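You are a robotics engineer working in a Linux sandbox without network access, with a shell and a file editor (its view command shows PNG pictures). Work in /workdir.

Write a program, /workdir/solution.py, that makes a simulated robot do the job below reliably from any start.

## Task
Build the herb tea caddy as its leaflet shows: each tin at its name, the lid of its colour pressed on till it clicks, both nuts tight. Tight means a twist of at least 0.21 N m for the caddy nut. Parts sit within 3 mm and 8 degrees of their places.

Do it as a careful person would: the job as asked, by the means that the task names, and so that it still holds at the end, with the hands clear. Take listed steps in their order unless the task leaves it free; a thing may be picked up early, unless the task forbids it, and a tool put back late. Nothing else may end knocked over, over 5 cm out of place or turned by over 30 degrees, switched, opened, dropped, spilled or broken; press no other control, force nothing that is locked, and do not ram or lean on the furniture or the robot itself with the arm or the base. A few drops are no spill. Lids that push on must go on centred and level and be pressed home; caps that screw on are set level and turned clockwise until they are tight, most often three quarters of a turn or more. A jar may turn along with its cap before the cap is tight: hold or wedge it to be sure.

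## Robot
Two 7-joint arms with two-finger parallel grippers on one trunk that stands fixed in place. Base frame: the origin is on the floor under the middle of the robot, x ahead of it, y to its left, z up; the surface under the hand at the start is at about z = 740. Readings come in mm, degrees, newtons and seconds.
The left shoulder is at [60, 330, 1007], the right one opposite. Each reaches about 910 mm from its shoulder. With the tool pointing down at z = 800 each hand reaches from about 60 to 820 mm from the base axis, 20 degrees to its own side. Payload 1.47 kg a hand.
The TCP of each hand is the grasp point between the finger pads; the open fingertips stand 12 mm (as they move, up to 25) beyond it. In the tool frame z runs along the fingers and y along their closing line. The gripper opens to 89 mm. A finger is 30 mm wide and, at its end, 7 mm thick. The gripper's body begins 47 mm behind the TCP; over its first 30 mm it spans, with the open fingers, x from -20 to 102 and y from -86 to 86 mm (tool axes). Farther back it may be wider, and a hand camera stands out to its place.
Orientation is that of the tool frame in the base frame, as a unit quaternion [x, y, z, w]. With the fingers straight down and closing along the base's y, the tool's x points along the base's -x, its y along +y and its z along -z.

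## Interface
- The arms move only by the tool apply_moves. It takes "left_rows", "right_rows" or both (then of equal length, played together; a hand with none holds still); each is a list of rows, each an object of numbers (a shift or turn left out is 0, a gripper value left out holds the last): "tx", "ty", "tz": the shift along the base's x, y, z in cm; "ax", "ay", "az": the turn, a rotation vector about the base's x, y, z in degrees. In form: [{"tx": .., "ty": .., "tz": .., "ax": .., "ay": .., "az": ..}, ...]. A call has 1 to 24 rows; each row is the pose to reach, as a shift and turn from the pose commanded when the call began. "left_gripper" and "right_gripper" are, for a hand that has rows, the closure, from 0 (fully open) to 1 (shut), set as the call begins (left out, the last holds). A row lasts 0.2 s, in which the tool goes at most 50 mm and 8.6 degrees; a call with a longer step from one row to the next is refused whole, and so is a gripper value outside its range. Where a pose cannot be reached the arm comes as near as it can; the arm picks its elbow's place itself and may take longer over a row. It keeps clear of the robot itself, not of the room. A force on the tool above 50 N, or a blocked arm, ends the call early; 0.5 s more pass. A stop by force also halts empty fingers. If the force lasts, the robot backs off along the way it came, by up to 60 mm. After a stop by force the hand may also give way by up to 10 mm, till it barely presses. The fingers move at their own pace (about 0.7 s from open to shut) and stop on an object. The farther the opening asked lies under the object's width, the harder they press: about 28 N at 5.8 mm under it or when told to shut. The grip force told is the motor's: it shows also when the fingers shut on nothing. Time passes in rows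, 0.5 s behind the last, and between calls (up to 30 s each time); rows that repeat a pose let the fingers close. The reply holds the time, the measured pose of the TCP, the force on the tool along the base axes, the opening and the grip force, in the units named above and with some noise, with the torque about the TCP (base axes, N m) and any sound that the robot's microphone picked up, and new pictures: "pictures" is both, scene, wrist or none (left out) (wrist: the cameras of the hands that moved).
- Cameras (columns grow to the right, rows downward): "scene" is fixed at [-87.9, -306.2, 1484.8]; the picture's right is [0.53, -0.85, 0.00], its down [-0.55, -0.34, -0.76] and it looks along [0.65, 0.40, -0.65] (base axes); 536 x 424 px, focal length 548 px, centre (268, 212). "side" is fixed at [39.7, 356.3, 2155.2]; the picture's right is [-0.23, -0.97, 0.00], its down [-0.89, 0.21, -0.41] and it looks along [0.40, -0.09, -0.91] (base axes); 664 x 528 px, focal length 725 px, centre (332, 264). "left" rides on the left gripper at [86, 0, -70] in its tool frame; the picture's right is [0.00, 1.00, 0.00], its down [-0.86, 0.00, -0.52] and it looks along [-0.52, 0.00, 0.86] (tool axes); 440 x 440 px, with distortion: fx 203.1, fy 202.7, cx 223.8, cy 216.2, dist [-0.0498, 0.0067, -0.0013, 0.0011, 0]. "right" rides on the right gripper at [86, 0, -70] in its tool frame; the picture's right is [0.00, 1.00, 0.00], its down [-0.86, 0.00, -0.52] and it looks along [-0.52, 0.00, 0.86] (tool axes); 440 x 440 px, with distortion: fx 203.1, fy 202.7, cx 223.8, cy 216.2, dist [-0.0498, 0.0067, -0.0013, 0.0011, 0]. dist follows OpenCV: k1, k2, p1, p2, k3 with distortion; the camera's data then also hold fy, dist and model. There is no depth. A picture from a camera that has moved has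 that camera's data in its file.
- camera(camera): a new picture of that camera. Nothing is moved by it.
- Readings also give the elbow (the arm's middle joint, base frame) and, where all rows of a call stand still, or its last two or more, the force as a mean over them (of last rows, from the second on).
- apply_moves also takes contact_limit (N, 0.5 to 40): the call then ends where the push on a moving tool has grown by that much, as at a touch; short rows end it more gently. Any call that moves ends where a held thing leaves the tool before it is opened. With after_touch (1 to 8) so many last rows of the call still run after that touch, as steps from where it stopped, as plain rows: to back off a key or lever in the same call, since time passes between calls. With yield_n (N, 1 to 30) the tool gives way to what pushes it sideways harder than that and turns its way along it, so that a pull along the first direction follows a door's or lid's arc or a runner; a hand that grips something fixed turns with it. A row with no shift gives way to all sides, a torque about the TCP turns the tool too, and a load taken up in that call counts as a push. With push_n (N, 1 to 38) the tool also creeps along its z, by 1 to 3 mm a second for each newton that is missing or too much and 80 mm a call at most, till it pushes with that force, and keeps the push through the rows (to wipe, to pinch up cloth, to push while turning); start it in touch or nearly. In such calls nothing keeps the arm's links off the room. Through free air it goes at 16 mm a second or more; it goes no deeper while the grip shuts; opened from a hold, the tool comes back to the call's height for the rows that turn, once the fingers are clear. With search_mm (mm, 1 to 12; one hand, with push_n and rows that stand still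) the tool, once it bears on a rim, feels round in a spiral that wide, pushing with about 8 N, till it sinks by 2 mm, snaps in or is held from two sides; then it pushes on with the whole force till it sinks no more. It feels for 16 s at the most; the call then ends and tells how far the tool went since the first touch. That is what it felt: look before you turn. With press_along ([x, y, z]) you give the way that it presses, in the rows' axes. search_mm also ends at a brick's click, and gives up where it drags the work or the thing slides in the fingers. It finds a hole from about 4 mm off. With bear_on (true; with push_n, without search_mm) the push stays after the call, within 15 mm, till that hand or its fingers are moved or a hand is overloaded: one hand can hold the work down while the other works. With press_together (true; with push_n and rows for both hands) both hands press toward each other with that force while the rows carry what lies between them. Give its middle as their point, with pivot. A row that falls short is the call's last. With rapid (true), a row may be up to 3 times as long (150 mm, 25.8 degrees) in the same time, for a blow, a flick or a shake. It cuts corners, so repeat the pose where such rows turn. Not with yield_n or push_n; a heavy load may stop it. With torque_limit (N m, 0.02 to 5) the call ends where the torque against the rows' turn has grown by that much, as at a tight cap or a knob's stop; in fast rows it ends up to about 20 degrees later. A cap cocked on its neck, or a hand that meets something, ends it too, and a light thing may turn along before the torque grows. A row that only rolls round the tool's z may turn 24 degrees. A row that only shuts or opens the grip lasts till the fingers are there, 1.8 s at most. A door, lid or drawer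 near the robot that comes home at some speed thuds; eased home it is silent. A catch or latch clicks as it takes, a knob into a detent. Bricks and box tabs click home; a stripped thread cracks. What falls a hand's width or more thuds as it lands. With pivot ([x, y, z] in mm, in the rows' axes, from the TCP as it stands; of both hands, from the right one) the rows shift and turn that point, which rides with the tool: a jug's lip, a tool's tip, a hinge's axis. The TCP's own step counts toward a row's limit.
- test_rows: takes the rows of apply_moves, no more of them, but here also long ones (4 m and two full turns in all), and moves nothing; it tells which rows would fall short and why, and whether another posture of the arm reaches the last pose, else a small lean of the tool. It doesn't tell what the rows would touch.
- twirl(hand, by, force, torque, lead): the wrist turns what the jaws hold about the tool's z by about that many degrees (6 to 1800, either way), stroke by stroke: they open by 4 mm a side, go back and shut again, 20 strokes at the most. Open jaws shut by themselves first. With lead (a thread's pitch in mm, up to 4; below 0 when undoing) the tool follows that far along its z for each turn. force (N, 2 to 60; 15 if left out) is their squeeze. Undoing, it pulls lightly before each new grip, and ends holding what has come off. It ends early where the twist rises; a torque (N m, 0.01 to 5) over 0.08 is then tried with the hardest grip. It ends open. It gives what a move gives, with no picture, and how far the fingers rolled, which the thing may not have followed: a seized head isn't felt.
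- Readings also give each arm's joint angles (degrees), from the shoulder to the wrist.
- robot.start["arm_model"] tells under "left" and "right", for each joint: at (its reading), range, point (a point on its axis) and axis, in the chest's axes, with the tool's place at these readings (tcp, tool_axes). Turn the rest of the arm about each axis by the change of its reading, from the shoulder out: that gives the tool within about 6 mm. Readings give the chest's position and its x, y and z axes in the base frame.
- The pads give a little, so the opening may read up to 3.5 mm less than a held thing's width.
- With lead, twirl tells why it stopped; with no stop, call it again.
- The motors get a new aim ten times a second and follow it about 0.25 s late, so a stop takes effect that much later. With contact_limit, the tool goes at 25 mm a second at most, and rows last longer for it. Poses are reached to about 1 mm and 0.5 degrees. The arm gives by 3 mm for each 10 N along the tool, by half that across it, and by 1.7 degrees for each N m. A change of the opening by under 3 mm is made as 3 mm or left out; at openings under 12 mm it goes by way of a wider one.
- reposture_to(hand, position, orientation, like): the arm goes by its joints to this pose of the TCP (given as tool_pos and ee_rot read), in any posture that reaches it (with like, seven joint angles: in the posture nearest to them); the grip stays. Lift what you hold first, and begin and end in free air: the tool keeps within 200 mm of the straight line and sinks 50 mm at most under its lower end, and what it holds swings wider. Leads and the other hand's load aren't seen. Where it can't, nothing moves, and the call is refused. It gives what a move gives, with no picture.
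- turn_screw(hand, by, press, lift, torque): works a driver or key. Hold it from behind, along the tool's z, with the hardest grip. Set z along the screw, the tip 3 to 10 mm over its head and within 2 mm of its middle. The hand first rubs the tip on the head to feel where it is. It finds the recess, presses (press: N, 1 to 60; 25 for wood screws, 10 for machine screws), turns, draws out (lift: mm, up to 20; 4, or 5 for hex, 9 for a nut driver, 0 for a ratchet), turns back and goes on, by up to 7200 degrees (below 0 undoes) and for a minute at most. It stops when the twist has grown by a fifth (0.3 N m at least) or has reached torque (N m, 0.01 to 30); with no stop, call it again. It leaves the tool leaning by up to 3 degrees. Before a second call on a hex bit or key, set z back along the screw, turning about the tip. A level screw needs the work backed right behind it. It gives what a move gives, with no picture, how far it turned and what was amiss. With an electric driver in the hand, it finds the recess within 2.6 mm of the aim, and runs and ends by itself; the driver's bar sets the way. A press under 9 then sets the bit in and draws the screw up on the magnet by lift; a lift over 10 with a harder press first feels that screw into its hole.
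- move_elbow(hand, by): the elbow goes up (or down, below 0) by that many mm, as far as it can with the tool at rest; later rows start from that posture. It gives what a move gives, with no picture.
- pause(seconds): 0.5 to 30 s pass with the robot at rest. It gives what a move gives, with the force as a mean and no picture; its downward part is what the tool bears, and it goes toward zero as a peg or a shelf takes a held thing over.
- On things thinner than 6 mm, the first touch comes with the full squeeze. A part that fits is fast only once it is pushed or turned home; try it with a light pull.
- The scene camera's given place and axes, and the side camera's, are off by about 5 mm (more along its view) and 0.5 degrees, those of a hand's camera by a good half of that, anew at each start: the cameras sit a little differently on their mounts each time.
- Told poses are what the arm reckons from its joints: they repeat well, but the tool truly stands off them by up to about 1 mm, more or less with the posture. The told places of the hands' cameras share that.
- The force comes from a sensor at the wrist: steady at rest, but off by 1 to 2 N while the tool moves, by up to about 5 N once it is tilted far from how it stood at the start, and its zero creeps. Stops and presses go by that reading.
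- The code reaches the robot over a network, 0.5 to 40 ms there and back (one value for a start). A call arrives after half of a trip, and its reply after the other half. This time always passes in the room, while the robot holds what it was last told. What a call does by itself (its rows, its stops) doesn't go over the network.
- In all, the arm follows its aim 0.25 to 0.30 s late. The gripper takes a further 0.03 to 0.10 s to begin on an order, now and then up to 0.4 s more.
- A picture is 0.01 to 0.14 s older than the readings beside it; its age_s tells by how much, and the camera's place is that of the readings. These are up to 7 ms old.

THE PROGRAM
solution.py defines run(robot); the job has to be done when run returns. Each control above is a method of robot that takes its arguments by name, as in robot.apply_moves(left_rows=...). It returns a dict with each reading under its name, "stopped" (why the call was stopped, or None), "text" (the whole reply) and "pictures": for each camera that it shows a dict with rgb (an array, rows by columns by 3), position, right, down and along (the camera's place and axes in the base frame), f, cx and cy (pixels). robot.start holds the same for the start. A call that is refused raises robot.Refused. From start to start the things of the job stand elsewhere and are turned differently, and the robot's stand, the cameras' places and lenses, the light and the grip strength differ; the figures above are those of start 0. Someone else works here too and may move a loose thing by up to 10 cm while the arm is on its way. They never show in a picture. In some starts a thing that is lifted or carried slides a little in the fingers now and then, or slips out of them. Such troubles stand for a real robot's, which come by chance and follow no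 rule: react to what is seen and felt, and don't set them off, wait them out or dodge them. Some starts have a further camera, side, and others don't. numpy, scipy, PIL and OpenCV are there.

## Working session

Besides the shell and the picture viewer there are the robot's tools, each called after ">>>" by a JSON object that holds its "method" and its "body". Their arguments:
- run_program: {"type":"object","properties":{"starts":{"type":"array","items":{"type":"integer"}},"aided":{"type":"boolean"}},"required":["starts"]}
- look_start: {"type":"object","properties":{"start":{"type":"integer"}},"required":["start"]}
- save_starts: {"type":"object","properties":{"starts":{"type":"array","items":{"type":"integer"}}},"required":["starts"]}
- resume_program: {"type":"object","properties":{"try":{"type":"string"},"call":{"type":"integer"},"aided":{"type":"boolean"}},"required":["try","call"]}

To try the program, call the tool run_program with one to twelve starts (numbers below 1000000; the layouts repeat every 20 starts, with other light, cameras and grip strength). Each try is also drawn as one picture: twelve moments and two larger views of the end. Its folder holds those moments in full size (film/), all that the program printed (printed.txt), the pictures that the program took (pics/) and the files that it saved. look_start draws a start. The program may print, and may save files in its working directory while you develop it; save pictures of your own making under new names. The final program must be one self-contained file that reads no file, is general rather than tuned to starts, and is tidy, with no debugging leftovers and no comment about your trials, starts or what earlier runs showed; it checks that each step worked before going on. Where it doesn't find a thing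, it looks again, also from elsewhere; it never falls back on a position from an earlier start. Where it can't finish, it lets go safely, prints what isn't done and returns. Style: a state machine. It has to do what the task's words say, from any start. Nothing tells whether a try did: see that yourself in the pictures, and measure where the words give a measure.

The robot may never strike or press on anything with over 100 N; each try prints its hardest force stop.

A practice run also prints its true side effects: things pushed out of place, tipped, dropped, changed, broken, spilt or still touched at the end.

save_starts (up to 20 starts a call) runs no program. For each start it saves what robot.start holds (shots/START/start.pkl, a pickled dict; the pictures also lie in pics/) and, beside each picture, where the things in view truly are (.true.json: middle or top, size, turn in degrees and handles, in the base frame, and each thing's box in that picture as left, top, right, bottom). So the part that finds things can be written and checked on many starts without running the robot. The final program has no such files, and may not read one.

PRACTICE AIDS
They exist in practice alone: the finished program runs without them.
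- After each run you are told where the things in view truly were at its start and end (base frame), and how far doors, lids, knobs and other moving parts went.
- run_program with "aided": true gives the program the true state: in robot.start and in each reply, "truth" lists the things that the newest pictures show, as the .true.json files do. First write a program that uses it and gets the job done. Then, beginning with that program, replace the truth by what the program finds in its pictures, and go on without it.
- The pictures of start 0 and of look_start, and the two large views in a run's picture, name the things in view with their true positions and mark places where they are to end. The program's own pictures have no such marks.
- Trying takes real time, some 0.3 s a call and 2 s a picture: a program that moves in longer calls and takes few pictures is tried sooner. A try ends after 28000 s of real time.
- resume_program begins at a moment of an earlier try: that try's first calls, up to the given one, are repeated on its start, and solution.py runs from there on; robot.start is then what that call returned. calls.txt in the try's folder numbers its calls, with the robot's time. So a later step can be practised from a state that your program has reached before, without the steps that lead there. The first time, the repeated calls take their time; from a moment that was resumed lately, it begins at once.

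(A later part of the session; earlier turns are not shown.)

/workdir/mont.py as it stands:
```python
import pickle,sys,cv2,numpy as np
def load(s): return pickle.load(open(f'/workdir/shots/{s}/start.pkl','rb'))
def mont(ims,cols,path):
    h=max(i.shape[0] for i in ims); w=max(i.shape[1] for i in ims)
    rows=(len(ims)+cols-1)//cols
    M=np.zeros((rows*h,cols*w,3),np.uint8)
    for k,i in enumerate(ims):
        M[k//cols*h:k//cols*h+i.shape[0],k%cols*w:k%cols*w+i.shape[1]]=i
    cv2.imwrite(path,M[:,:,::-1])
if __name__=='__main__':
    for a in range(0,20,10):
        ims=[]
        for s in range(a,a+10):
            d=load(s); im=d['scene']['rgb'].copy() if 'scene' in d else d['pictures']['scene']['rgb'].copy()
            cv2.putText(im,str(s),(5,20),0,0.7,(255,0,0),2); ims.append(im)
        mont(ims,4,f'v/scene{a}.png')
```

```bash
cd /workdir && sed -n 330,640p src/p6_job.py
```

```text
        tool = part.pose @ plan.grip
        way = [tool.shifted(-tool.z * back) for back in (APPROACH, 55, 40, 40)]
        arm.play(arm.path(arm.aim, way[0]) + way[1:], free=True)
        if arm.feel(tool, 4, 4) and arm.feel(tool, 4) and norm(arm.pose.p - tool.p) > 2:
            part.shunned.append(tool)
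            raise Trouble("the fingers met something on the way down")
        if not self.sight(arm.look()):
            raise Lost("it is not between the fingers")
        tool = part.pose @ plan.grip
        if norm(tool.p - arm.pose.p) > 1.5:
            arm.feel(Pose(tool.p, arm.aim.R), 4)
        hold = arm.pose.inverse() @ part.pose
        askew = min(0.4, abs(hold.z[1]), norm(hold.z[::2]))
        arm.grip(0)
        if not -3 < arm.gap - plan.grip.width < 3 + askew * part.handling.depth:
            part.shunned.append(tool)
            raise Lost(f"the fingers shut to {arm.gap:.0f} mm")
        arm.held, arm.width = part, plan.grip.width
        arm.hold = centred(part, hold, arm.square)
        part.seat, part.views = None, []
        return self.take_over if self.other.held else self.lift

    def lift(self):
        """Raise the part a little, and go on only if nothing comes up with it."""
        arm, part, start = self.arm, self.part, self.arm.aim
        arm.play([start.shifted(UP * 5)] * 2)
        if arm.load[2] < -5:
            arm.play([start] * 2)
            self.let_go(self.plan.gap, APPROACH)
            part.shunned.append(start)
            raise Trouble("it does not come free")
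        arm.withdraw(UP, APPROACH - 5)
        return self.carry

    def carry(self):
        """Settle where the held part goes next."""
        arm, lying = self.arm, by_ends(self.part, self.arm.hold)
        if arm.hold.z[2] > -0.5 and not lying:
            return self.hold_out
        due = arm is self.left and self.part is self.scene.next_part and not lying
        return self.aim if self.plan.spot or due else self.set_aside

    def hold_out(self):
        """Measure how the part sits in the fingers, and hold its top toward the other hand."""
        arm, part = self.arm, self.part
        view = arm.look()
        askew = [part.pose.turned(rot(view.tool.x * s * 12), part.middle) for s in SIGNS if not part.shape.round]
        self.scene.refit(part, [view], HELD_ASKEW if askew else part.handling.held, askew, view.tool.R, enough=1.0)
        arm.hold = view.tool.inverse() @ part.pose
        self.travel(self.planner.meeting(arm, part))
        return self.locate

    def take_over(self):
        """Both hands hold the part. The one that brought it lets go."""
        taker, self.arm = self.arm, self.other
        self.let_go(self.arm.gap + 16, APPROACH)
        self.use(taker)
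        return self.carry

    def aim(self):
        """Hold the part over its place and measure how it sits in the fingers."""
        arm, part, scene = self.arm, self.part, self.scene
        hover = UP * (APPROACH if self.plan.spot else part.handling.hover)
        for _ in range(4):
            if not part.shape.round:
                arm.hold = centred(part, arm.hold, arm.square)
            if not self.plan.spot:
                self.turn = self.planner.setting(arm, part, arm.hold, scene.target(part))[1]
                if self.turn is None:
                    return self.set_aside
            goal = self.goal()
            self.travel(goal.shifted(hover))
            view = arm.look()
            slid = [part.pose.shifted(-UP * d) for d in (3, 6, 9) if part.shape.round]
            scene.refit(part, [view], part.handling.held if arm.square else HELD_ASKEW, slid, view.tool.R, enough=1.0)
            arm.hold = view.tool.inverse() @ part.pose
            if not self.plan.spot:
                if not self.follow_box(view):
                    continue
                if part.tin and scene.refit(part.tin, [view], SLIDING):
                    part.tin.seat = scene.box.pose.inverse() @ part.tin.pose
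            if self.goal().apart(goal) < 5:
                return self.set_down if self.plan.spot else self.insert
        raise Trouble("it does not come to rest over its place")

    def set_aside(self):
        """Choose a spot for a part that cannot be put in as it is held."""
        self.plan.spot = self.planner.spot(self.arm, self.part, self.arm.hold)[1]
        if not self.plan.spot:
            raise Trouble("there is no room to set it down")
        return self.aim

    def set_down(self):
        """Set the part on its spot and let go."""
        arm, part, goal = self.arm, self.part, self.goal()
        arm.move(goal.shifted(UP * 25))
        for _ in range(3):
            if not arm.feel(goal.shifted(-UP * 12), 3) or arm.pose.p[2] < goal.p[2] + 8:
                break
        else:
            part.shunned.append(self.plan.spot)
            raise Trouble("something is in the way on the spot")
        self.let_go(self.plan.gap, APPROACH)
        part.pose = self.plan.spot
        if not self.sight(arm.look()):
            raise Lost("it does not stand where it was set down")
        return self.choose

    def insert(self):
        """Lower the part into its place, feeling round where it bears on an edge."""
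        arm, way, goal = self.arm, self.part.handling, self.goal()
        arm.play([goal.shifted(UP * (way.hover - down)) for down in (0, 6, 12, 12)], free=True)
        for _ in range(5):
            arm.feel(goal.shifted(-UP * 4), way.touch, 2.0)
            if arm.pose.p[2] < goal.p[2] + way.short:
                return self.start_nut if way is NUT else self.release
            if not self.feel_round(goal):
                break
            goal = arm.pose.at_height(goal.p[2])
        raise Trouble("it does not go in")

    def release(self):
        """Let go of the part in its place."""
        part = self.part
        self.take_seat()
        divider = part.handling in (LONG_DIVIDER, CROSS_DIVIDER)
        self.let_go(part.shape.width + part.handling.release, 35 if divider else APPROACH)
        return self.tamp if divider else self.verify

    def tamp(self):
        """Push the divider down till it is flush with the rim."""
        arm, part = self.arm, self.part
        tool = self.fingertips_over(part.pose.p)
        for limit in (4, 8, 15):
            arm.feel(tool.shifted(-UP * 8), limit)
            proud = arm.pose.p[2] - tool.p[2]
            if proud < 2:
                arm.withdraw(UP, APPROACH - 10)
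                return self.verify
        part.pose = part.pose.shifted(UP * proud)
        raise Trouble("it does not go down")

    def verify(self):
        """See that the part sits in its place."""
        scene, part = self.scene, self.part
        self.arm.grip(FULL_GAP)
        views, least = [self.arm.look()], FOUND if part.handling is TIN else LIKELY
        if not (self.follow_box(views[0]) and scene.refit(part, views, SEATED, least=least)):
            views = [self.look_at(part.pose.p, 100, twist) for twist in (100, 260)]
            if not (self.follow_box(views[-1]) and scene.refit(part, views, SEATED, least=least)):
                raise Trouble("it does not show in its place")
        part.seat, part.views = scene.box.pose.inverse() @ part.pose, []
        if norm((part.seat.p - part.place.p) * LEVEL) > (5.5 if part.handling in (TIN, LID) else 2.5):
            raise Trouble("it sits off its place")
        if part.tin:
            part.tin.seat = part.seat.at_height(part.tin.seat.p[2])
            return self.press
        if part.handling is TIN and self.off_centre(part):
            return self.centre
        part.done = True
        return self.choose

    def centre(self):
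        """Take a tin that stands off the middle of its cell by its top or its lid, and slide it there."""
        arm, part = self.arm, self.part
        tool = self.straddle()
        arm.grip(0)
        arm.feel(tool.shifted((self.scene.box.pose.out(part.place.p) - part.pose.p) * LEVEL), 3, 1.0)
        for moved in filter(None, (part, part.tin)):
            moved.seat = moved.place.at_height(moved.seat.p[2])
        self.scene.carry_along()
        self.let_go(part.shape.width + part.handling.release, APPROACH)
        return self.inspect if part.tin else self.verify

    def press(self):
        """Press the lid home with the shut fingertips."""
        arm, lid = self.arm, self.part
        tool = self.fingertips_over(self.scene.target(lid).p)
        arm.feel(tool.shifted(-UP * 6), 4)
        if abs(arm.pose.p[2] - tool.p[2]) > 3:
            raise Trouble("it does not lie level on its tin")
        snapped = False
        while not snapped and arm.load[2] < HARDEST_PRESS - 2 and arm.pose.p[2] > tool.p[2] - 5:
            arm.play([arm.aim.shifted(-UP * min(2.5, (HARDEST_PRESS - arm.load[2]) / 4))] * 2)
            snapped = "snap" in self.link.reply["text"]
        arm.move(tool.shifted(UP * 40))
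        if not snapped:
            raise Trouble("it does not click")
        lid.seat = lid.seat.at_height(lid.place.p[2] + LID_HOME - LID_SET)
        lid.done = True
        return self.choose

    def inspect(self):
        """Before the handle covers them, see that all tins stand in the middle of their cells."""
        self.use(self.left)
        scene = self.scene
        views = [self.look_at(scene.box.pose.p, 150, twist) for twist in (100, 260)]
        if not self.follow_box(views[-1]):
            return self.choose
        scene.track_box(views)
        for lid in scene.of_kind(LID):
            if scene.refit(lid, views, SEATED):
                lid.seat = scene.box.pose.inverse() @ lid.pose
        for self.part in filter(self.off_centre, scene.of_kind(LID)):
            return self.centre
        self.inspected = True
        return self.choose

    def start_nut(self):
        """Catch the thread by a first turn under a light push."""
        arm, nut = self.arm, self.part
        start = arm.aim
        tool = Pose(nut.pose.p, downward(heading(-start.x)))
        self.take_seat()
        arm.held = None
        arm.bear_down([start.turned(spin(a), tool.p) for a in np.linspace(0, -STROKE, 7)], 4)
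        self.middle = tool.at_height((nut.pose @ top_grip(nut, 0)).p[2])
        return self.tighten

    def regain(self):
        """Go back to a nut that already sits on its stud."""
        self.use(self.left)
        self.middle = self.straddle()
        return self.tighten

    def tighten(self):
        """Screw the nut down in short strokes that keep the fingers clear of the handle.

        It is tight when it withstands the wrist, or has halted the hand several times early in a stroke.
        """
        arm, nut, halts = self.arm, self.part, 0

        def sweep(last, dip, gap, **options):
            first = wrap(heading(arm.aim.x) - heading(self.middle.x))
            turns = np.linspace(first, last, 1 + math.ceil(abs(last - first) / 19 + 0.01))
            poses = [self.middle.turned(spin(a)).shifted(-UP * dip) for a in turns]
            return arm.play([arm.aim] + poses, gap, **options)

        for _ in range(MOST_STROKES):
            sweep(STROKE, 0, nut.shape.width + nut.handling.release, free=True)
            unloaded = arm.reading("wrist_torque")[2]
            stopped = sweep(-STROKE, 1.0, 0, torque_limit=TIGHT)
            if arm.gap < nut.shape.width - 3:
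                nut.seat = None
                raise Trouble("it is not on its stud")
            if arm.gap > nut.shape.width + 3:
                raise Trouble("the fingers meet the handle")
            if stopped or arm.reading("wrist_torque")[2] - unloaded > 0.15:
                halts += wrap(heading(arm.pose.x) - heading(self.middle.x)) > 0
                sweep(STROKE / 2, 0, nut.shape.width + nut.handling.release, free=True)
                if halts > 2 or arm.wrench(TIGHT):
                    return self.release
            else:
                self.middle = self.middle.shifted(0.4 * axis_offset(arm.pose.p - arm.aim.p, self.middle))
        raise Trouble("it does not get tight")

    def recover(self):
        """Get the hands clear after a trouble and go back to a state that looks afresh."""
        part = self.part
        if not self.surveyed:
            return self.survey
        for arm in (self.left, self.right):
            if arm.held and abs(arm.gap - arm.width) > 4:
                arm.held, self.lost = None, True
        if not self.arm.held:
            self.back_off()
            if self.scene.hands or self.other.held:
                self.use(self.other)
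        arm = self.arm
        if arm.held:
            arm.move(arm.drawn_in(arm.aim.shifted(UP * max(0, TABLE + 90 - part.bottom))))
            self.plan.spot = None
            return self.carry if part.troubles % 2 or arm.hold.z[2] > -0.5 else self.set_aside
        if not (part.done or part.handling is NUT):
            part.seat = None
        return self.search if self.lost or not part.pose else self.choose

    def give_up(self):
        """Put down what a hand holds and leave."""
        if self.other.held:
            self.back_off()
            self.use(self.other)
        arm = self.arm
        if arm.held:
            places, yaws, rooms = self.planner.free_ground(arm.held)
            near = np.linalg.norm((places - arm.shoulder) * LEVEL, axis=1) < 660
            best = np.argmax(rooms - 1000 * ~near)
            tool = arm.posed(arm.pose.p, -UP, 180)
            part = arm.held.at(tool @ arm.hold)
            tool = tool.shifted(places[best] - part.middle * LEVEL - UP * part.bottom)
            self.travel(tool.shifted(UP * APPROACH))
            arm.feel(tool.shifted(-UP * 15), 4)
        self.let_go(min(FULL_GAP, arm.gap + 12), APPROACH)
        return self.finish

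    def finish(self):
        self.park()


def run(robot):
    job = Job(robot)
    job.run(job.survey)
```

```bash
cd /workdir && cat dev/shim.py; cat dev/s3.py dev/mk3.py dev/v3.py dev/sub.py
```

```text
# ================= development shim =================
import pickle, time, traceback
np.set_printoptions(suppress=True, precision=1, linewidth=200)
DEV = dict(calls=0, pics=0, log=[], job=None, t0=time.process_time())
def ps(P, tool=False):
    return '[%.1f %.1f %.1f|%.1f/%.1f]' % (*P.p, heading(P.x), 180 - angle(P.z, UP) if tool else angle(P.z, UP))
_ask = Link.ask
def ask(self, control, **a):
    DEV['calls'] += 1
    r = _ask(self, control, **a)
    if control == 'camera':
        DEV['pics'] += 1; DEV['truth'] = r.get('truth')
        if DEV['pics'] == 1: print('TRUTH', str(DEV['truth'])[:300], list(r))
        return r
    if 'left_tool_pos' in r:
        n = a.get('hand') or ('left' if 'left_rows' in a else 'right')
        extra = [l for l in r['text'].split('\n') if not l.startswith(('clock', 'left_', 'right_', 'chest', 'left j', 'right j'))]
        extra = '|'.join(extra).replace("the force on the tool changed by as much as was asked; the commanded pose now lies on the row's line, as far along as the tool got", 'TOUCH')
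        P = Pose(r[n + '_tool_pos'], Rotation.from_quat(r[n + '_ee_rot']).as_matrix())
        J = np.array(r[n + '_joint angles']); DEV['J'] = np.maximum(DEV.get('J', 0), np.abs(J))
        if np.abs(J[[0, 2, 4, 6]]).max() > 160 or control == 'reposture_to': extra += ' J%s' % J.round()
        opts = {k: (round(v, 2) if isinstance(v, float) else v) for k, v in a.items() if not k.endswith('_rows') and k != 'press_along'}
        print('      #%d %s n%d %s -> %s F%s T%.2f g%.1f/%.0f %s' % (DEV['calls'], n[0], len(a.get(n + '_rows', ())), opts or '', ps(P, True), r[n + '_force'], r[n + '_wrist_torque'][2], r[n + '_finger_gap'], r[n + '_finger_force'], extra[:260]))
    return r
Link.ask = ask
_look = Arm.look
def look(self):
    v = _look(self); v.index = DEV['pics']; v.gap = self.gap; v.truth = DEV['truth']
    DEV['log'].append(dict(kind='view', index=v.index, call=DEV['calls'], arm=self.name, tool=(v.tool.p, v.tool.R), gap=self.gap, truth=DEV['truth'], held=self.held and (self.held.name, self.hold.p, self.hold.R), state=DEV.get('states', [0])[-1], rgb=cv2.imencode('.png', v.rgb)[1]))
    return v
Arm.look = look
def snap(tag):
    j = DEV['job']; sc = j.scene
    T = [(t.name, t.pose.p, t.pose.R) for t in (sc.box, sc.leaflet, *sc.parts, *sc.mats) if t.pose]
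    cams = {a.name: dict(mount=(a.camera.mount.p, a.camera.mount.R), focal=a.camera.focal, centre=a.camera.centre, dist=a.camera.dist, balance=a.camera.balance) for a in (j.left, j.right)}
    DEV['log'].append(dict(kind='snap', tag=tag, pics=DEV['pics'], call=DEV['calls'], things=T, cams=cams, part=j.part.name))
_refit = Scene.refit
def refit(self, thing, views, slack, starts=(), axes=np.eye(3), enough=SURE, least=FOUND):
    before = thing.pose
    DEV['log'].append(dict(kind='refit', name=thing.name, before=(before.p, before.R), views=[v.index for v in views], slack=slack, axes=axes))
    ok = _refit(self, thing, views, slack, starts, axes, enough, least)
    e, c = evidence(thing, views[-1:], self.others(thing))
    print('    refit %s v%d(%d) %s e%.2f c%.2f d%s r%s -> %s' % (thing.name, views[-1].index, len(views), 'ok' if ok else 'FAIL', e, c, (thing.pose.p - before.p) @ axes, rotvec(thing.pose.R @ before.R.T) @ axes, ps(thing.pose)))
    snap('refit ' + thing.name)
    return oracle(thing, before, ok, views[-1], self.others(thing))
NAMES = {'herb caddy box': 'box', 'chamomile tin': 'yellow tin', 'mint tin': 'green tin', 'horchata tin': 'pink tin', 'aniseed tin': 'blue tin', 'guayusa tin': 'purple tin', 'verbena tin': 'orange tin', 'caddy handle': 'handle'}
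def entries(t):
    if isinstance(t, dict):
        return [t] if 'centre' in t else [e for v in t.values() for e in entries(v)]
    return [e for v in t for e in entries(v)] if isinstance(t, (list, tuple)) else []
def oracle(thing, before, ok, view, others):
    n = thing.name.replace('first ', '').replace('second ', '')
    E = [e for e in entries(DEV.get('truth')) if NAMES.get(e['name'], e['name'].replace('tin lid', 'lid')) == n]
    if not E: return ok
    q = min(E, key=lambda e: norm(e['centre'] - thing.middle)); c = np.array(q['centre'], float)
    if n == 'box':
        DEV['bias'] = (thing.pose.p - c - UP * 15) if ok and norm(thing.pose.p - c - UP * 15) < 4 else DEV.get('bias', 0)
        print('        true box d%s yaw%.1f' % (thing.pose.p - c - UP * 15, wrap(heading(thing.pose.x) - q['yaw'], 180))); return ok
    d = thing.middle - c; dt = thing.tilt - q['tilt']
    dy = 0 if thing.shape.round else wrap(heading(thing.pose.x) - q['yaw'], 180)
    bad = not ok or norm(d * LEVEL) > 3.2 or abs(d[2]) > 3 or abs(dt) > 4
    print('        true %s d%s tilt%.0f(%d) yaw%.1f %s' % (n, d, dt, q['tilt'], dy, 'MISS' if bad else ''))
    if OVER or not (ORACLE and bad) or q['tilt'] > 40 or norm(thing.at(before).middle - c) > 15: return ok
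    DEV.setdefault('miss', []).append('%s/%s' % (n, DEV['states'][-1][0]))
    flat = swing(before.z, UP) @ before.R; flat = flat if thing.shape.round else spin(-wrap(heading(flat[:, 0]) - q['yaw'], 180)) @ flat
    held = DEV['job'].arm.held is thing
    axes = [view.tool.y * s for s in SIGNS] if held else [spin(a)[:, 0] for a in range(0, 360, 15)]
    P = [Pose(c + R[:, 2] * thing.shape.height / 2, R) for R in (rot(a * q['tilt']) @ flat for a in axes)]
    thing.pose = max(P, key=lambda p: merit(thing.at(p), [view], others))
    return True
_grip = Arm.grip
def grip(self, gap):
    state = DEV.get('states', [[0]])[-1][0]
    if EXTRA == 1 and state in ('release', 'set_down') and gap > 0: self.look()
    _grip(self, gap)
    if EXTRA == 1 and state == 'pick' and gap == 0: self.look()
Arm.grip = grip
Scene.refit = refit
_find = Scene.find
def find(self, thing, views, *a):
    t = time.process_time(); ok = _find(self, thing, views, *a)
    print('    find %s %s' % (thing.name, 'e%.2f c%.2f ' % evidence(thing, views, self.others(thing)) + ps(thing.pose) if ok else 'NONE'), '%.0fs' % (time.process_time() - t))
    return ok
Scene.find = find
_near = Scene.find_near
def find_near(self, part, views, centre):
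    DEV['log'].append(dict(kind='near', name=part.name, views=[v.index for v in views], centre=centre, seats=[p.name for p in self.parts if p.seat])); snap('near')
    ok = False if OVER and ORACLE and 'nut' not in part.name and part.name != 'orange lid' else _near(self, part, views, centre)
    n = part.name.replace('first ', '').replace('second ', '')
    E = [e for v in views for e in entries(v.truth) if NAMES.get(e['name'], e['name'].replace('tin lid', 'lid')) == n
         and not any(norm(o.middle - e['centre']) < 5 for o in self.parts if o.pose and o is not part and o.shape.radius == part.shape.radius)]
    if not E: return ok or _near(self, part, views, centre)
    q = min(E, key=lambda e: norm(e['centre'] - centre)); c = np.array(q['centre'], float)
    bad = not ok or norm(part.middle - c) > 5 or abs(part.tilt - q['tilt']) > 10
    print('        NEAR true %s at box %s tilt %d yaw %d %s' % (n, self.box.pose.into(c), q['tilt'], q['yaw'], 'NEARMISS' if bad else 'found'))
    if not (bad and OVER): return ok
    DEV.setdefault('miss', []).append(n + '/near')
    others = self.others(part); R = [rot(spin(a)[:, 0] * q['tilt']) for a in range(0, 360, 15)]
    if not part.shape.round:
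        R = [spin(q['yaw'] - heading((r @ spin(b))[:, 0]) + h) @ r @ spin(b) for r in R[:1] for b in range(0, 360, 15) for h in (0, 90)]
    T = [part.at(Pose(c + r[:, 2] * part.shape.height / 2, r)) for r in R]
    for t in T: fit([t], views, others, (1, 1, 1, 5, 5, 5), COARSE)
    t = max(T, key=lambda t: merit(t, views, others)); part.pose, part.views = t.pose, list(views)
    print('        oracle', ps(t.pose), 'e%.2f c%.2f' % evidence(t, views, others))
    return True
Scene.find_near = find_near
_flip = Scene.try_flipped
def try_flipped(self, part, views):
    trial, others, before = part.at(part.flipped), self.others(part), part.pose
    fit([trial], views, others, RESTING, COARSE)
    a, b = evidence(part, views, others), evidence(trial, views, others); _flip(self, part, views)
    print('    flip? %s as is e%.2f c%.2f flipped e%.2f c%.2f %s' % (part.name, *a, *b, 'FLIPPED' if part.pose is not before else ''))
Scene.try_flipped = try_flipped
_plan = Planner.plan
def plan(self, part):
    t = time.process_time(); p = None
    if EXTRA == 2 and part.tilt > 45 and part.handling is TIN and not DEV['job'].visits[part, 'pick']: p = self.relay(part, end_grips(part))
    p = p or _plan(self, part)
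    if not p: print('    plan %s NONE' % part.name); return p
    tool = part.pose @ p.grip
    print('    plan %s %s tool %s tw%.0f slack%.0f pitch%.0f gap%.0f spot %s %.1fs' % (part.name, p.arm.name, ps(tool, True), p.arm.twist(tool), p.arm.slack(tool), angle(p.grip.z, -UP), p.gap, p.spot and ps(p.spot), time.process_time() - t))
    return p
Planner.plan = plan
class Stop(BaseException): pass
def wrap_state(name):
    f = getattr(Job, name)
    def g(self):
        print('  %s: %s  (call %d, pic %d, clock %.0f, cpu %.0f)' % (name.upper(), self.part.name, DEV['calls'], DEV['pics'], self.link.reply['clock'], time.process_time() - DEV['t0']))
        DEV.setdefault('states', []).append((name, self.part.name))
        if name == 'choose' and STOP_AFTER and (STOP_AFTER == 'survey' or any(p.done and p.name == STOP_AFTER for p in self.scene.parts)): raise Stop
        try:
            return f(self)
        except (ArithmeticError, AttributeError, TypeError, ValueError, LookupError) as e:
            print(traceback.format_exc()); DEV.setdefault('troubles', []).append(traceback.format_exc()[-200:]); raise Trouble('BUG')
        except Trouble as e:
            print('  !!TROUBLE', e); DEV.setdefault('troubles', []).append('%s/%s: %s' % (self.part.name, name, str(e)[:70])); raise
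        finally:
            snap(name)
    g.__name__ = name
    setattr(Job, name, g)
if DROP:
    _carry = Job.carry
    def carry(self):
        part, arm = self.part, self.arm
        rng = DEV.setdefault('rng', np.random.default_rng(int(abs(self.scene.box.pose.p[1]) * 10 + self.scene.box.pose.p[0] * 1000)))
        if hasattr(part, 'dropped') or not any(w in part.name for w in DROP.split(',')): return _carry(self)
        if OVER:
            box = self.scene.box.pose
            if arm.hold.z[2] > -0.5 or self.plan.spot or arm is not self.left or part is not self.scene.next_part: return _carry(self)
            self.turn = self.planner.setting(arm, part, arm.hold, self.scene.target(part))[1]
            if self.turn is None: return _carry(self)
            part.dropped = True
            if rng.uniform() > OVER: return _carry(self)
            way = [arm.aim] + self.scene.route(arm, self.goal().shifted(UP * part.handling.hover), arm.gap)
            fine = [(k, a.toward(b, f)) for k, (a, b) in enumerate(itertools.pairwise(way)) for f in (0.33, 0.66, 1)]
            fine = [(k, p) for k, p in fine if (np.abs(box.into(p.p)[:2]) < (125, 85)).all()] or fine[-1:]
            k, p = fine[rng.integers(len(fine))]
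            if k: arm.play(way[1:k + 1], free=True)
            p = p.turned(rot(spin(rng.uniform(0, 360))[:, 0] * rng.uniform(0, 12))).shifted(UP * (8 if part.shape.round else 14) + rng.uniform(-10, 10, 3) * LEVEL)
            try: arm.move(arm.aim.shifted(UP * 10)); arm.move(arm.drawn_in(p))
            except Trouble: pass
            print('   DROPPING', part.name, ps(box.inverse() @ part.pose)); DEV.setdefault('troubles', []).append('DROP')
            arm.held = None; arm.grip(min(FULL_GAP, arm.gap + 14)); arm.grip(0); arm.held = part
            raise Trouble('dropped')
        part.dropped = True
        goal = self.plan.spot or self.scene.target(part)
        p = arm.aim.p + (goal.p - arm.aim.p) * LEVEL * max(0, rng.uniform(-0.6, 0.5)) + UP * 28
        p[0] = max(p[0], 540)
        way = arm.leaning(p, 0) + spin(rng.uniform(0, 360))[:, 0] * math.tan(math.radians(rng.uniform(15, 50))) + 0.2 * arm.radial(p)
        try: arm.move(arm.drawn_in(arm.posed(p, unit(way), arm.twist(arm.aim))))
        except Trouble: pass
        print('   DROPPING', part.name, ps(part.pose)); DEV.setdefault('troubles', []).append('DROP')
        arm.held = None; arm.grip(FULL_GAP); arm.held = part
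        raise Trouble('dropped')
    Job.carry = carry
if ORACLE or DROP:
    MOST_TROUBLES = 4 if OVER else 5
    _finish = Job.finish
    def finish(self):
        if self.part.done: return _finish(self)
        DEV.setdefault('skipped', []).append(self.part.name)
        for p in self.scene.parts:
            if p is self.part or p.tin is self.part: p.done, p.seat = True, None
        self.inspected = True
        return self.choose
    Job.finish = finish
for _n in STATES: wrap_state(_n)
_init = Job.__init__
def init(self, robot):
    _init(self, robot); DEV['job'] = self
    if ONLY:
        self.inspected = 'lid' not in ONLY
        for p in self.scene.parts: p.done = not any(w in p.name for w in ONLY.split(','))
Job.__init__ = init
_run = run
def run(robot):
    try:
        _run(robot)
    except Stop:
        pass
    except Exception:
        print(traceback.format_exc()); DEV.setdefault('troubles', []).append(traceback.format_exc()[-400:])
    pickle.dump(DEV['log'], open('log.pkl', 'wb'))
    j = DEV['job']
    for a in (j.left, j.right):
        print('mount', a.name, a.camera.mount.p)
    print(' ' * 2600)
    print('J', DEV.get('J'), 'rss %d MB' % (__import__('resource').getrusage(0).ru_maxrss / 1024))
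    print('SUMMARY calls %d pics %d clock %.0f cpu %.0f searches %d; skipped %s; miss %s; not done %s; troubles %s' % (DEV['calls'], DEV['pics'], j.link.reply['clock'], time.process_time() - DEV['t0'], sum(s[0] == 'search' for s in DEV['states']), DEV.get('skipped'), DEV.get('miss'), [p.name for p in j.scene.parts if not p.done][:3], DEV.get('troubles')))
exec(open('/workdir/dev/off.py').read())
import os,re
D=pickle.load(open('/workdir/dev/near.pkl','rb')); ST=pickle.load(open('/workdir/shots/0/start.pkl','rb'))
def case(key):
    e=D[key]; cams={}
    for n,c in e['cams'].items():
        cam=Camera(dict(ST['pictures'][n],f=c['focal'][0],fy=c['focal'][1],cx=c['centre'][0],cy=c['centre'][1],dist=c['dist']),Pose()); cam.mount,cam.balance=Pose(*c['mount']),c['balance']; cams[n]=cam
    V=[View(cams[r['arm']],cv2.imdecode(r['rgb'],1),Pose(*r['tool']),r['gap']) for r in e['raw']]
    sc=Scene(); mats=list(sc.mats); named={t.name:t for t in (sc.box,sc.leaflet,*sc.parts)}
    for n,p,R in e['things']: (mats.pop(0) if n=='mat' else named[n]).pose=Pose(p,R)
    for n in e['seats']: named[n].seat=sc.box.pose.inverse()@named[n].pose
    part=named[e['name']]; part.disturbed=True; part.troubles=1
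    return e,sc,part,V
def where(e):
    box=[Pose(p,R) for n,p,R in e['things'] if n=='box'][0]
    c=np.array(e['truth']['centre'],float) if e['truth'] else e['after'][0][0] if e['after'] else None
    return None if c is None else box.into(c)
def on_box(e):
    q=where(e); return q is not None and abs(q[0])<140 and abs(q[1])<80 and q[2]>-40
if __name__=='__main__' and len(sys.argv)>2:
    keys=[k for k,e in D.items() if re.search(sys.argv[2],k+' '+e['name']+(' ON' if on_box(e) else ' OFF')) and not (where(e) is not None and where(e)[2]<-100)]
    if sys.argv[1]!='-': keys=keys[int(sys.argv[1])::2]
    for k in keys:
        e,sc,part,V=case(k); t=time.time(); ok=sc.find_near(part,V,e['centre']); t=time.time()-t; q=e['truth']; o=sc.others(part)
        ref=part.at(Pose(*e['after'][0])) if e['after'] else None
        c,tilt=(np.array(q['centre'],float),q['tilt']) if q else (ref.middle,ref.tilt) if ref else (0*UP,0)
        good=ok and norm(part.middle-c)<5 and abs(part.tilt-tilt)<12
        print('%-8s %-20s %s t%-3d ref %s | %s %s %.0fs'%(k,e['name'],sc.box.pose.into(c).round(),tilt,'%.2f'%merit(ref,V,o) if ref else '-','ok  ' if good else 'BAD ' if ok else 'NONE',
              'd%.0f t%.0f e%.2f c%.2f'%(norm(part.middle-c),part.tilt,*evidence(part,V,o)) if ok else '',t),flush=True)
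# collect the first search after each drop or slip into one light file
exec(open('/workdir/dev/off.py').read())
import os
out=pickle.load(open('/workdir/dev/near.pkl','rb')) if os.path.exists('/workdir/dev/near.pkl') else {}
for run in sorted(glob.glob(f'/workdir/runs/{sys.argv[1]}*')):
    if not os.path.exists(run+'/log.pkl'): continue
    L=Log(run.split('/')[-1]); last=None
    for k,e in enumerate(L.L):
        if e['kind']=='snap' and e['tag'] in ('carry','lift','aim'): last=None
        if e['kind']!='near' or last==e['name']: continue
        last=e['name']; s=L.L[k+1]; after=[q for q in L.L[k+1:] if q['kind']=='snap' and q['tag']=='search'][0]
        truth=[q for i in e['views'] for q in L.raw[i]['truth'] or [] if myname(q['name'])==e['name'].replace('first ','').replace('second ','')]
        truth=[q for q in truth if not any(n.split()[1:]==e['name'].split()[1:] and 'cross' in n and norm(p-R[:,2]*18.25-q['centre'])<5 for n,p,R in s['things'])]
        out[f"{L.start}:{e['views'][0]-1}"]=dict(e,things=s['things'],cams=L.snaps[-1]['cams'],raw=[L.raw[i] for i in e['views']],truth=min(truth,key=lambda q:norm(q['centre']-e['centre'])) if truth else None,
             after=[(p,R) for n,p,R in after['things'] if n==e['name']])
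pickle.dump(out,open('/workdir/dev/near.pkl','wb')); print(len(out))
# v3.py KEY... : whole search views with the found pose (red) and the reference pose (green)
import sys; keys=sys.argv[1:]; sys.argv=sys.argv[:1]
exec(open('/workdir/dev/s3.py').read())
ims=[]
for k in keys:
    e,sc,part,V=case(k); ok=sc.find_near(part,V,e['centre']); ref=part.at(Pose(*e['after'][0])) if e['after'] else None
    print(k,ok,ps(part.pose),ok and evidence(part,V,sc.others(part)),ref and evidence(ref,V,sc.others(part)))
    for v in V:
        im=v.rgb.copy()
        for t,c in ((ref,(0,255,0)),(part if ok else None,(255,0,255))):
            if t:
                for u in v.project(visible_marks(t,v,sc.others(part))[:,:3]): cv2.circle(im,(int(u[0]*16),int(u[1]*16)),10,c,-1,cv2.LINE_AA,4)
        cv2.putText(im,k,(4,16),0,0.55,(255,255,0),2); ims.append(im[:360])
mont(ims,3,'/tmp/a.png')
def sub(f,a,b):
    f=[g for g in __import__('glob').glob('/workdir/src/p*.py')+['/workdir/dev/shim.py'] if f in g][0]
    s=open(f).read(); assert s.count(a)==1,(f,s.count(a),a); open(f,'w').write(s.replace(a,b))
```

```bash
cd /workdir && cat dev/off.py; ls dev; ls /tmp/*.py; ls runs | tr '\n' ' '
```

```text
import pickle,sys,time,glob,numpy as np
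sys.path.insert(0,'/workdir')
from mont import mont
for f in sorted(glob.glob('/workdir/src/p[1-5]_*.py')): exec(compile(open(f).read(),f,'exec'))
np.set_printoptions(suppress=True,precision=1,linewidth=170)
TRUTH=pickle.load(open('/workdir/truth.pkl','rb'))
NAMES={'herb caddy box':'box','long divider':'long divider','cross divider':'cross divider','chamomile tin':'yellow tin','mint tin':'green tin','horchata tin':'pink tin','aniseed tin':'blue tin','guayusa tin':'purple tin','verbena tin':'orange tin','caddy handle':'handle'}
def myname(n): return NAMES.get(n,n.replace('tin lid','lid'))
def loadviews(run):
    S=pickle.load(open(f'/workdir/runs/{run}/shots.pkl','rb')); cams={}; V=[]
    for p in S:
        if 'tool' not in p: continue
        T=Pose(*p['tool'])
        if p['cam'] not in cams: cams[p['cam']]=Camera(p,T); cams[p['cam']].take_balance([q['rgb'] for q in S if q['cam']==p['cam']]); cams[p['cam']].name=p['cam']
        v=View(cams[p['cam']],p,p['gap']); v.tag=p['tag']; V.append(v)
    return V,cams
def overlay(v,things,sc=2,others=None,fingers=False):
    im=cv2.resize(v.rgb,None,fx=sc,fy=sc,interpolation=cv2.INTER_CUBIC)
    for t in things:
        m=visible_marks(t,v,[o for o in (things if others is None else others) if o is not t])
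        for u in (v.project(m[:,:3])+.5)*sc-.5: cv2.circle(im,(int(u[0]*16),int(u[1]*16)),14,(255,0,0),-1,cv2.LINE_AA,4)
    if fingers:
        c=cv2.resize(v.open_pixels([]),None,fx=sc,fy=sc); im[(c>.3)&(c<.7)]=(0,255,255)
    return im
def shape_of(n):
    k=n.split()
    if k[-1]=='lid': return lid_shape(k[0])
    if k[-1]=='tin': return tin_shape(k[0])
    return dict(box=box_shape,leaflet=leaflet_shape,handle=handle_shape,nut=nut_shape,long=lambda:divider_shape(89.5,(-30,30)),cross=lambda:divider_shape(59.5,()),mat=lambda:mat_shape(160,139))[k[0]]()
def found(s): return [Thing(n,shape_of(n),Pose(p,R)) for n,p,R in pickle.load(open(f'/workdir/dev/found{s}.pkl','rb'))]
def survey(s): return loadviews(glob.glob(f'/workdir/runs/01[67]_start{s}')[0].split('/')[-1])
def crop(v,things,p,size=300,sc=4,others=None):
    u=v.project(np.array([p],float))[0]; M=np.array([[sc,0,size/2-sc*u[0]],[0,sc,size/2-sc*u[1]]])
    im=cv2.warpAffine(v.rgb,M,(size,size),flags=cv2.INTER_CUBIC)
    for t in things:
        m=visible_marks(t,v,[o for o in (things if others is None else others) if o is not t])
        for w in v.project(m[:,:3])@M[:,:2].T+M[:,2]: cv2.circle(im,(int(w[0]*16),int(w[1]*16)),16,(255,0,0),-1,cv2.LINE_AA,4)
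    return im
class Log:
    def __init__(s,run):
        run=glob.glob(f'/workdir/runs/{run}*')[0]; s.run=run; s.start=int(run.split('start')[-1])
        s.L=pickle.load(open(run+'/log.pkl','rb')); s.snaps=[e for e in s.L if e['kind']=='snap']; s.refits=[e for e in s.L if e['kind']=='refit']
        s.cams={}
        st=pickle.load(open('/workdir/shots/0/start.pkl','rb'))
        for n,c in s.snaps[-1]['cams'].items():
            cam=Camera(dict(st['pictures'][n],f=c['focal'][0],fy=c['focal'][1],cx=c['centre'][0],cy=c['centre'][1],dist=c['dist']),Pose())
            cam.mount,cam.balance,cam.name=Pose(*c['mount']),c['balance'],n; s.cams[n]=cam
        s.raw={e['index']:e for e in s.L if e['kind']=='view'}; s.V={}
    def view(s,i):
        if i not in s.V:
            e=s.raw[i]; cam=s.cams[e['arm']]; P=Pose(*e['tool'])
            if 'offset' in e: P=P@Pose(e['offset']).inverse()@Pose(s.snaps[-1]['cams'][e['arm']]['offset'])
            s.V[i]=View(cam,cv2.imdecode(e['rgb'],1),P,e['gap']); s.V[i].index=i; s.V[i].gap=e['gap']; s.V[i].truth=e.get('truth')
        return s.V[i]
    def survey(s):
        n=[e for e in s.snaps if e['tag']=='survey'][0]['pics']
        return [s.view(i) for i in sorted(s.raw) if i<=n]
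    def scene(s,pic=None,tag=None,last=True):
        E=[e for e in s.snaps if (pic is None or e['pics']==pic) and (tag is None or e['tag']==tag)]
        e=E[-1 if last else 0]; sc=Scene(); mats=list(sc.mats)
        for n,p,R in e['things']:
            t=mats.pop(0) if n=='mat' else [t for t in (sc.box,sc.leaflet,*sc.parts) if t.name==n][0]
            t.pose=Pose(p,R)
        return sc
def ps(P): return '[%.1f %.1f %.1f|%.0f/%.0f]' % (*P.p, heading(P.x), angle(P.z, UP)) if P else None
def true_of(v,name,near):
    n=name.replace('first ','').replace('second ',''); E=[e for e in (v['truth'] if isinstance(v,dict) else v.truth) or [] if myname(e['name'])==n]
    return min(E,key=lambda e:norm(e['centre']-near)) if E else None
R22=['022_start%d'%s for s in (42,45,49,53,54,57)]
all1.pkl
all10.pkl
all13.pkl
all16.pkl
all18.pkl
all19.pkl
all2.pkl
all3.pkl
all5.pkl
all6.pkl
all8.pkl
all9.pkl
c1.py
chk.py
e1.py
e10.py
e11.py
e2.py
e3.py
e4.py
e5.py
e6.py
e7.py
e8.py
e9.py
f1.py
f2.py
f3.py
fing.py
found1.pkl
found10.pkl
found13.pkl
found16.pkl
found18.pkl
found19.pkl
found2.pkl
found3.pkl
found5.pkl
found6.pkl
found8.pkl
found9.pkl
h1.py
h2.py
h3.py
inhand.py
ins.py
ls44.py
m1.py
m2.py
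m3.py
m4.py
m5.py
m6.py
m7.py
m8.py
mk3.py
n1.py
n152.py
n2.py
near.pkl
off.py
pairs.py
raw.py
res.py
s1.py
s2.py
s3.py
shim.py
show.py
show2.py
src_022
src_029
src_035
src_040
src_043
sub.py
t1.py
t2.py
t3.py
times.py
v3.py
x1.py
x2.py
x3.py
x4.py
x5.py
xarm.py
xlib.py
/tmp/a.py
/tmp/conv.py
/tmp/e.py
/tmp/f.py
/tmp/r.py
/tmp/t.py
002_start0 003_start0 004_start0 005_start0 006_start0 007_start0 008_start0 009_start0 010_start0 011_start0 012_start0 013_start0 014_start0 015_start0 016_start1 017_start10 017_start13 017_start16 017_start18 017_start19 017_start2 017_start3 017_start5 017_start6 017_start8 017_start9 018_start0 019_start21 019_start22 019_start23 019_start24 019_start25 019_start26 019_start27 019_start28 019_start29 019_start30 020_start0 021_start0 021_start31 021_start33 021_start34 021_start35 022_start40 022_start42 022_start44 022_start45 022_start46 022_start49 022_start51 022_start53 022_start54 022_start57 023_start54 024_start54 025_start54 026_start60 026_start74 027_start74 028_start74 029_start60 029_start62 029_start69 029_start74 030_start60 031_start60 032_start40 032_start45 032_start69 033_start81 033_start83 033_start85 033_start87 033_start91 034_start15 034_start83 035_start101 035_start103 035_start104 035_start106 035_start108 035_start111 036_start100 036_start102 036_start105 036_start107 036_start109 036_start110 036_start112 037_start113 037_start114 037_start115 037_start116 037_start117 037_start118 037_start119 037_start130 038_start107 038_start116 038_start130 039_start107 039_start110 039_start116 040_start140 040_start141 040_start142 040_start143 040_start144 040_start145 040_start146 040_start147 041_start106 041_start111 041_start114 041_start118 042_start102 042_start105 042_start106 042_start108 042_start111 042_start114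 043_start148 043_start149 043_start150 043_start151 043_start152 043_start153 043_start154 043_start155 043_start156 043_start157 043_start158 043_start159 044_start200 044_start201 044_start203 044_start204 044_start207 044_start215 044_start216 044_start217 
```

```bash
cd /workdir && cat dev/s1.py; echo ------; cat dev/s2.py; echo -----; cat /tmp/t.py; echo ----; cat dev/ls44.py; cat dev/n152.py; df -h /workdir | tail -1
```

```text
exec(open('/workdir/dev/f1.py').read())
import os
runs=sorted(os.path.basename(r) for r in glob.glob(sys.argv[2]))[int(sys.argv[1])::2]
for run in runs:
    try: L=Log(run)
    except Exception: continue
    for e in L.snaps:
        if e['tag']!='search': continue
        prev=[q for q in L.snaps if q['call']<e['call'] and q['tag'] in('recover','choose')][-1]
        ids=[i for i in L.raw if prev['pics']<i<=e['pics']]
        if len(ids)!=3: continue
        sc=L.scene(pic=e['pics'],tag='search',last=False); part=[p for p in sc.parts if p.name==e['part']][0]; old=part.pose and part.middle; V=[L.view(i) for i in ids]
        c=np.mean([v.tool.p for v in V],0); part.pose=None; t=time.time()
        ok=sc.find(part,V,(c[:2]-230,c[:2]+230),True,LIKELY); T=true_of(V[-1],part.name,c) or true_of(V[0],part.name,c)
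        print(run,ids[0],part.name,ok and '%s m%.2f'%(ps(part.pose),merit(part,V,sc.others(part))),'dold',ok and old is not None and round(norm(part.middle-old),1),'dtrue',T and ok and (part.middle-T['centre'],round(part.tilt),T['tilt']),'%.0fs'%(time.time()-t),flush=True)
------
exec(open('/workdir/dev/f1.py').read())
import os
runs=sorted(os.path.basename(r) for r in glob.glob(sys.argv[2]))[int(sys.argv[1])::2]
for run in runs:
    try: L=Log(run)
    except Exception: continue
    for e in L.snaps:
        if e['tag']!='search': continue
        prev=[q for q in L.snaps if q['call']<e['call'] and q['tag'] in('recover','choose')][-1]
        ids=[i for i in sorted(L.raw) if prev['pics']<i<=e['pics']]
        if len(ids) not in (3,14): continue
        ids=ids[:3]
        sc=L.scene(pic=e['pics'],tag='search',last=False); part=[p for p in sc.parts if p.name==e['part']][0]; V=[L.view(i) for i in ids]
        for p in sc.parts:
            if p.pose and norm((sc.box.pose.inverse()@p.pose).p-p.place.p)<12 and p is not part: p.seat=sc.box.pose.inverse()@p.pose
        c=np.mean([v.tool.p for v in V],0); part.pose=None; part.disturbed=True; t=time.time()
        near=[(o,merit(o,V,sc.others(o))) for o in sc.loose(part) if norm((o.middle-c)*LEVEL)<130]
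        def err(o):
            T=true_of(V[-1],o.name,o.middle) or true_of(V[0],o.name,o.middle)
            return T and '%.0f/%d'%(norm(o.middle-T['centre']),o.tilt-T['tilt'])
        print(run,ids[0],part.name,'near',[(o.name,round(m,2),err(o)) for o,m in near if m<0.4 or (err(o) and float(err(o).split('/')[0])>5)],flush=True)
        if any(m<LIKELY for o,m in near):
            ok=sc.find_near(part,V,c)
            print('    ->',ok and '%s m%.2f %s'%(ps(part.pose),merit(part,V,sc.others(part)),err(part)),[(o.name,o.disturbed,round(merit(o,V,sc.others(o)),2),err(o)) for o,m in near if m<LIKELY],'%.0fs'%(time.time()-t),flush=True)
-----
exec(open('/workdir/dev/off.py').read())
ims=[]
for run in sorted(glob.glob('runs/04[034]*/log.pkl')):
    L=Log(run.split('/')[1]); V=L.survey()[:11]; sc=Scene()
    s=Search(sc.parts[3],V,[],((250,-600),(1100,900)),True); g=s.plane('ground',TABLE)
    rgb=sum(sample(v.image,v.project(np.dstack([s.ground,np.full(g.shape,TABLE)]).astype(np.float32)))*c[...,None] for v in V for c in [sample(v.open_pixels([]),v.project(np.dstack([s.ground,np.full(g.shape,TABLE)]).astype(np.float32)))])/(1e-3+sum(sample(v.open_pixels([]),v.project(np.dstack([s.ground,np.full(g.shape,TABLE)]).astype(np.float32))) for v in V))[...,None]
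    im=np.uint8(rgb.clip(0,255)); s=Search(sc.parts[3],V,[],AREA,True); t=cv2.erode(s.table,np.ones((13,13)))
    c=cv2.findContours(t,cv2.RETR_EXTERNAL,cv2.CHAIN_APPROX_SIMPLE)[0][0]+[27,13]; cv2.polylines(im,[c.astype(np.int32)],True,(0,255,255),2)
    im=cv2.resize(im,None,fx=.6,fy=.6,interpolation=cv2.INTER_AREA); cv2.putText(im,str(L.start),(2,14),0,0.5,(255,255,0),2); ims.append(im)
mont(ims,8,'/tmp/a.png')
----
import glob,re,sys
for f in sorted(glob.glob(f'runs/{sys.argv[1]}*/printed.txt')):
    L=open(f).read().split('\n'); out=[]; cur=None
    for i,l in enumerate(L):
        m=re.search(r'DROPPING (.*?) \[(\S+) (\S+) ([^|]+)',l)
        if m: cur=dict(name=m.group(1),at=m.groups()[1:],near=None,tr=[],pic=None); out.append(cur)
        if not cur: continue
        m=re.search(r'SEARCH.*pic (\d+)',l)
        if m and not cur['pic']: cur['pic']=int(m.group(1))
        m=re.search(r'NEAR true .* at box (\[.*\]) tilt (\d+) yaw \S+ (\w+)',l)
        if m and not cur['near']: cur['near']=re.sub(r' +',' ',m.group(1))+' t'+m.group(2)+(' MISS' if m.group(3)!='found' and len(sys.argv)>2 else ''); cur['or']=(L[i+1].split(']')[-1] if 'oracle' in L[i+1] else L[i-1].strip()[-42:])
        m=re.search(r'!!TROUBLE (.*)',l)
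        if m and 'dropped' not in l: cur['tr'].append(m.group(1)[:14])
        m=re.search(r'  (CHOOSE|FINISH|GIVE_UP): (.*?)  ',l)
        if m and m.group(1)=='GIVE_UP': cur['tr'].append('GIVEUP'); cur=None
    for c in out: print(f.split('/')[1][-3:],c['pic'],c['name'].replace(' cross divider','X'),c['near'],c.get('or',''),'|'.join(c['tr'][:2]+c['tr'][2:][-1:]))
exec(open('/workdir/dev/off.py').read())
import json,re
R='/workdir/runs/043_start152/'
def pic(n):
    d=json.load(open(R+f'pics/{n}.json')); d['rgb']=cv2.imread(R+f'pics/{n}.png')[:,:,::-1].copy(); return d
def P(d): return Pose(d['position'],Rotation.from_matrix(np.array([d['right'],d['down'],d['along']]).T).as_matrix())
M=Pose([86,0,-70],Rotation.from_matrix(np.array([[0,1,0],[-.856,0,-.517],[-.517,0,.856]]).T).as_matrix())
D=[pic(n+'_left') for n in ('312','315','317')]; cam=Camera(D[0],P(D[0])@M.inverse())
cam.take_balance([pic(n+'_left')['rgb'] for n in ('021','024','026','028','031','033')])
V=[View(cam,d['rgb'],P(d)@M.inverse(),88.8) for d in D]
sc=Scene(); sc.box.pose=Pose([627.6,219,789.7],spin(152.1))
calibrate(cam,[sc.box],V,SLIDING); print(ps(sc.box.pose),cam.mount.p)
for p in sc.parts[:7]: p.seat=p.place
sc.carry_along(); part=sc.parts[7]; part.disturbed=True
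t=time.time(); print(sc.find_near(part,V,np.array([641,246,760.])),ps(part.pose),part.middle,evidence(part,V,sc.others(part)),time.time()-t)
mont([crop(v,sc.others(),part.middle,400,3.5) for v in V],3,'/tmp/a.png')
exec(open('/workdir/dev/f1.py').read().split('\n',1)[1].split('def setup')[0]); exec('def show'+open('/workdir/dev/f1.py').read().split('def show')[1].split('def chain')[0])
sc.mats[0].pose=Pose([628.4,512.7,749.2],spin(-2.3)); sc.mats[1].pose=Pose([630,-102.7,749.2],spin(4.9))
show(Planner(sc,fake_arm('left',cam),fake_arm('right',cam)),part)
/dev/vda        252G  9.5G   72G  12% /
```

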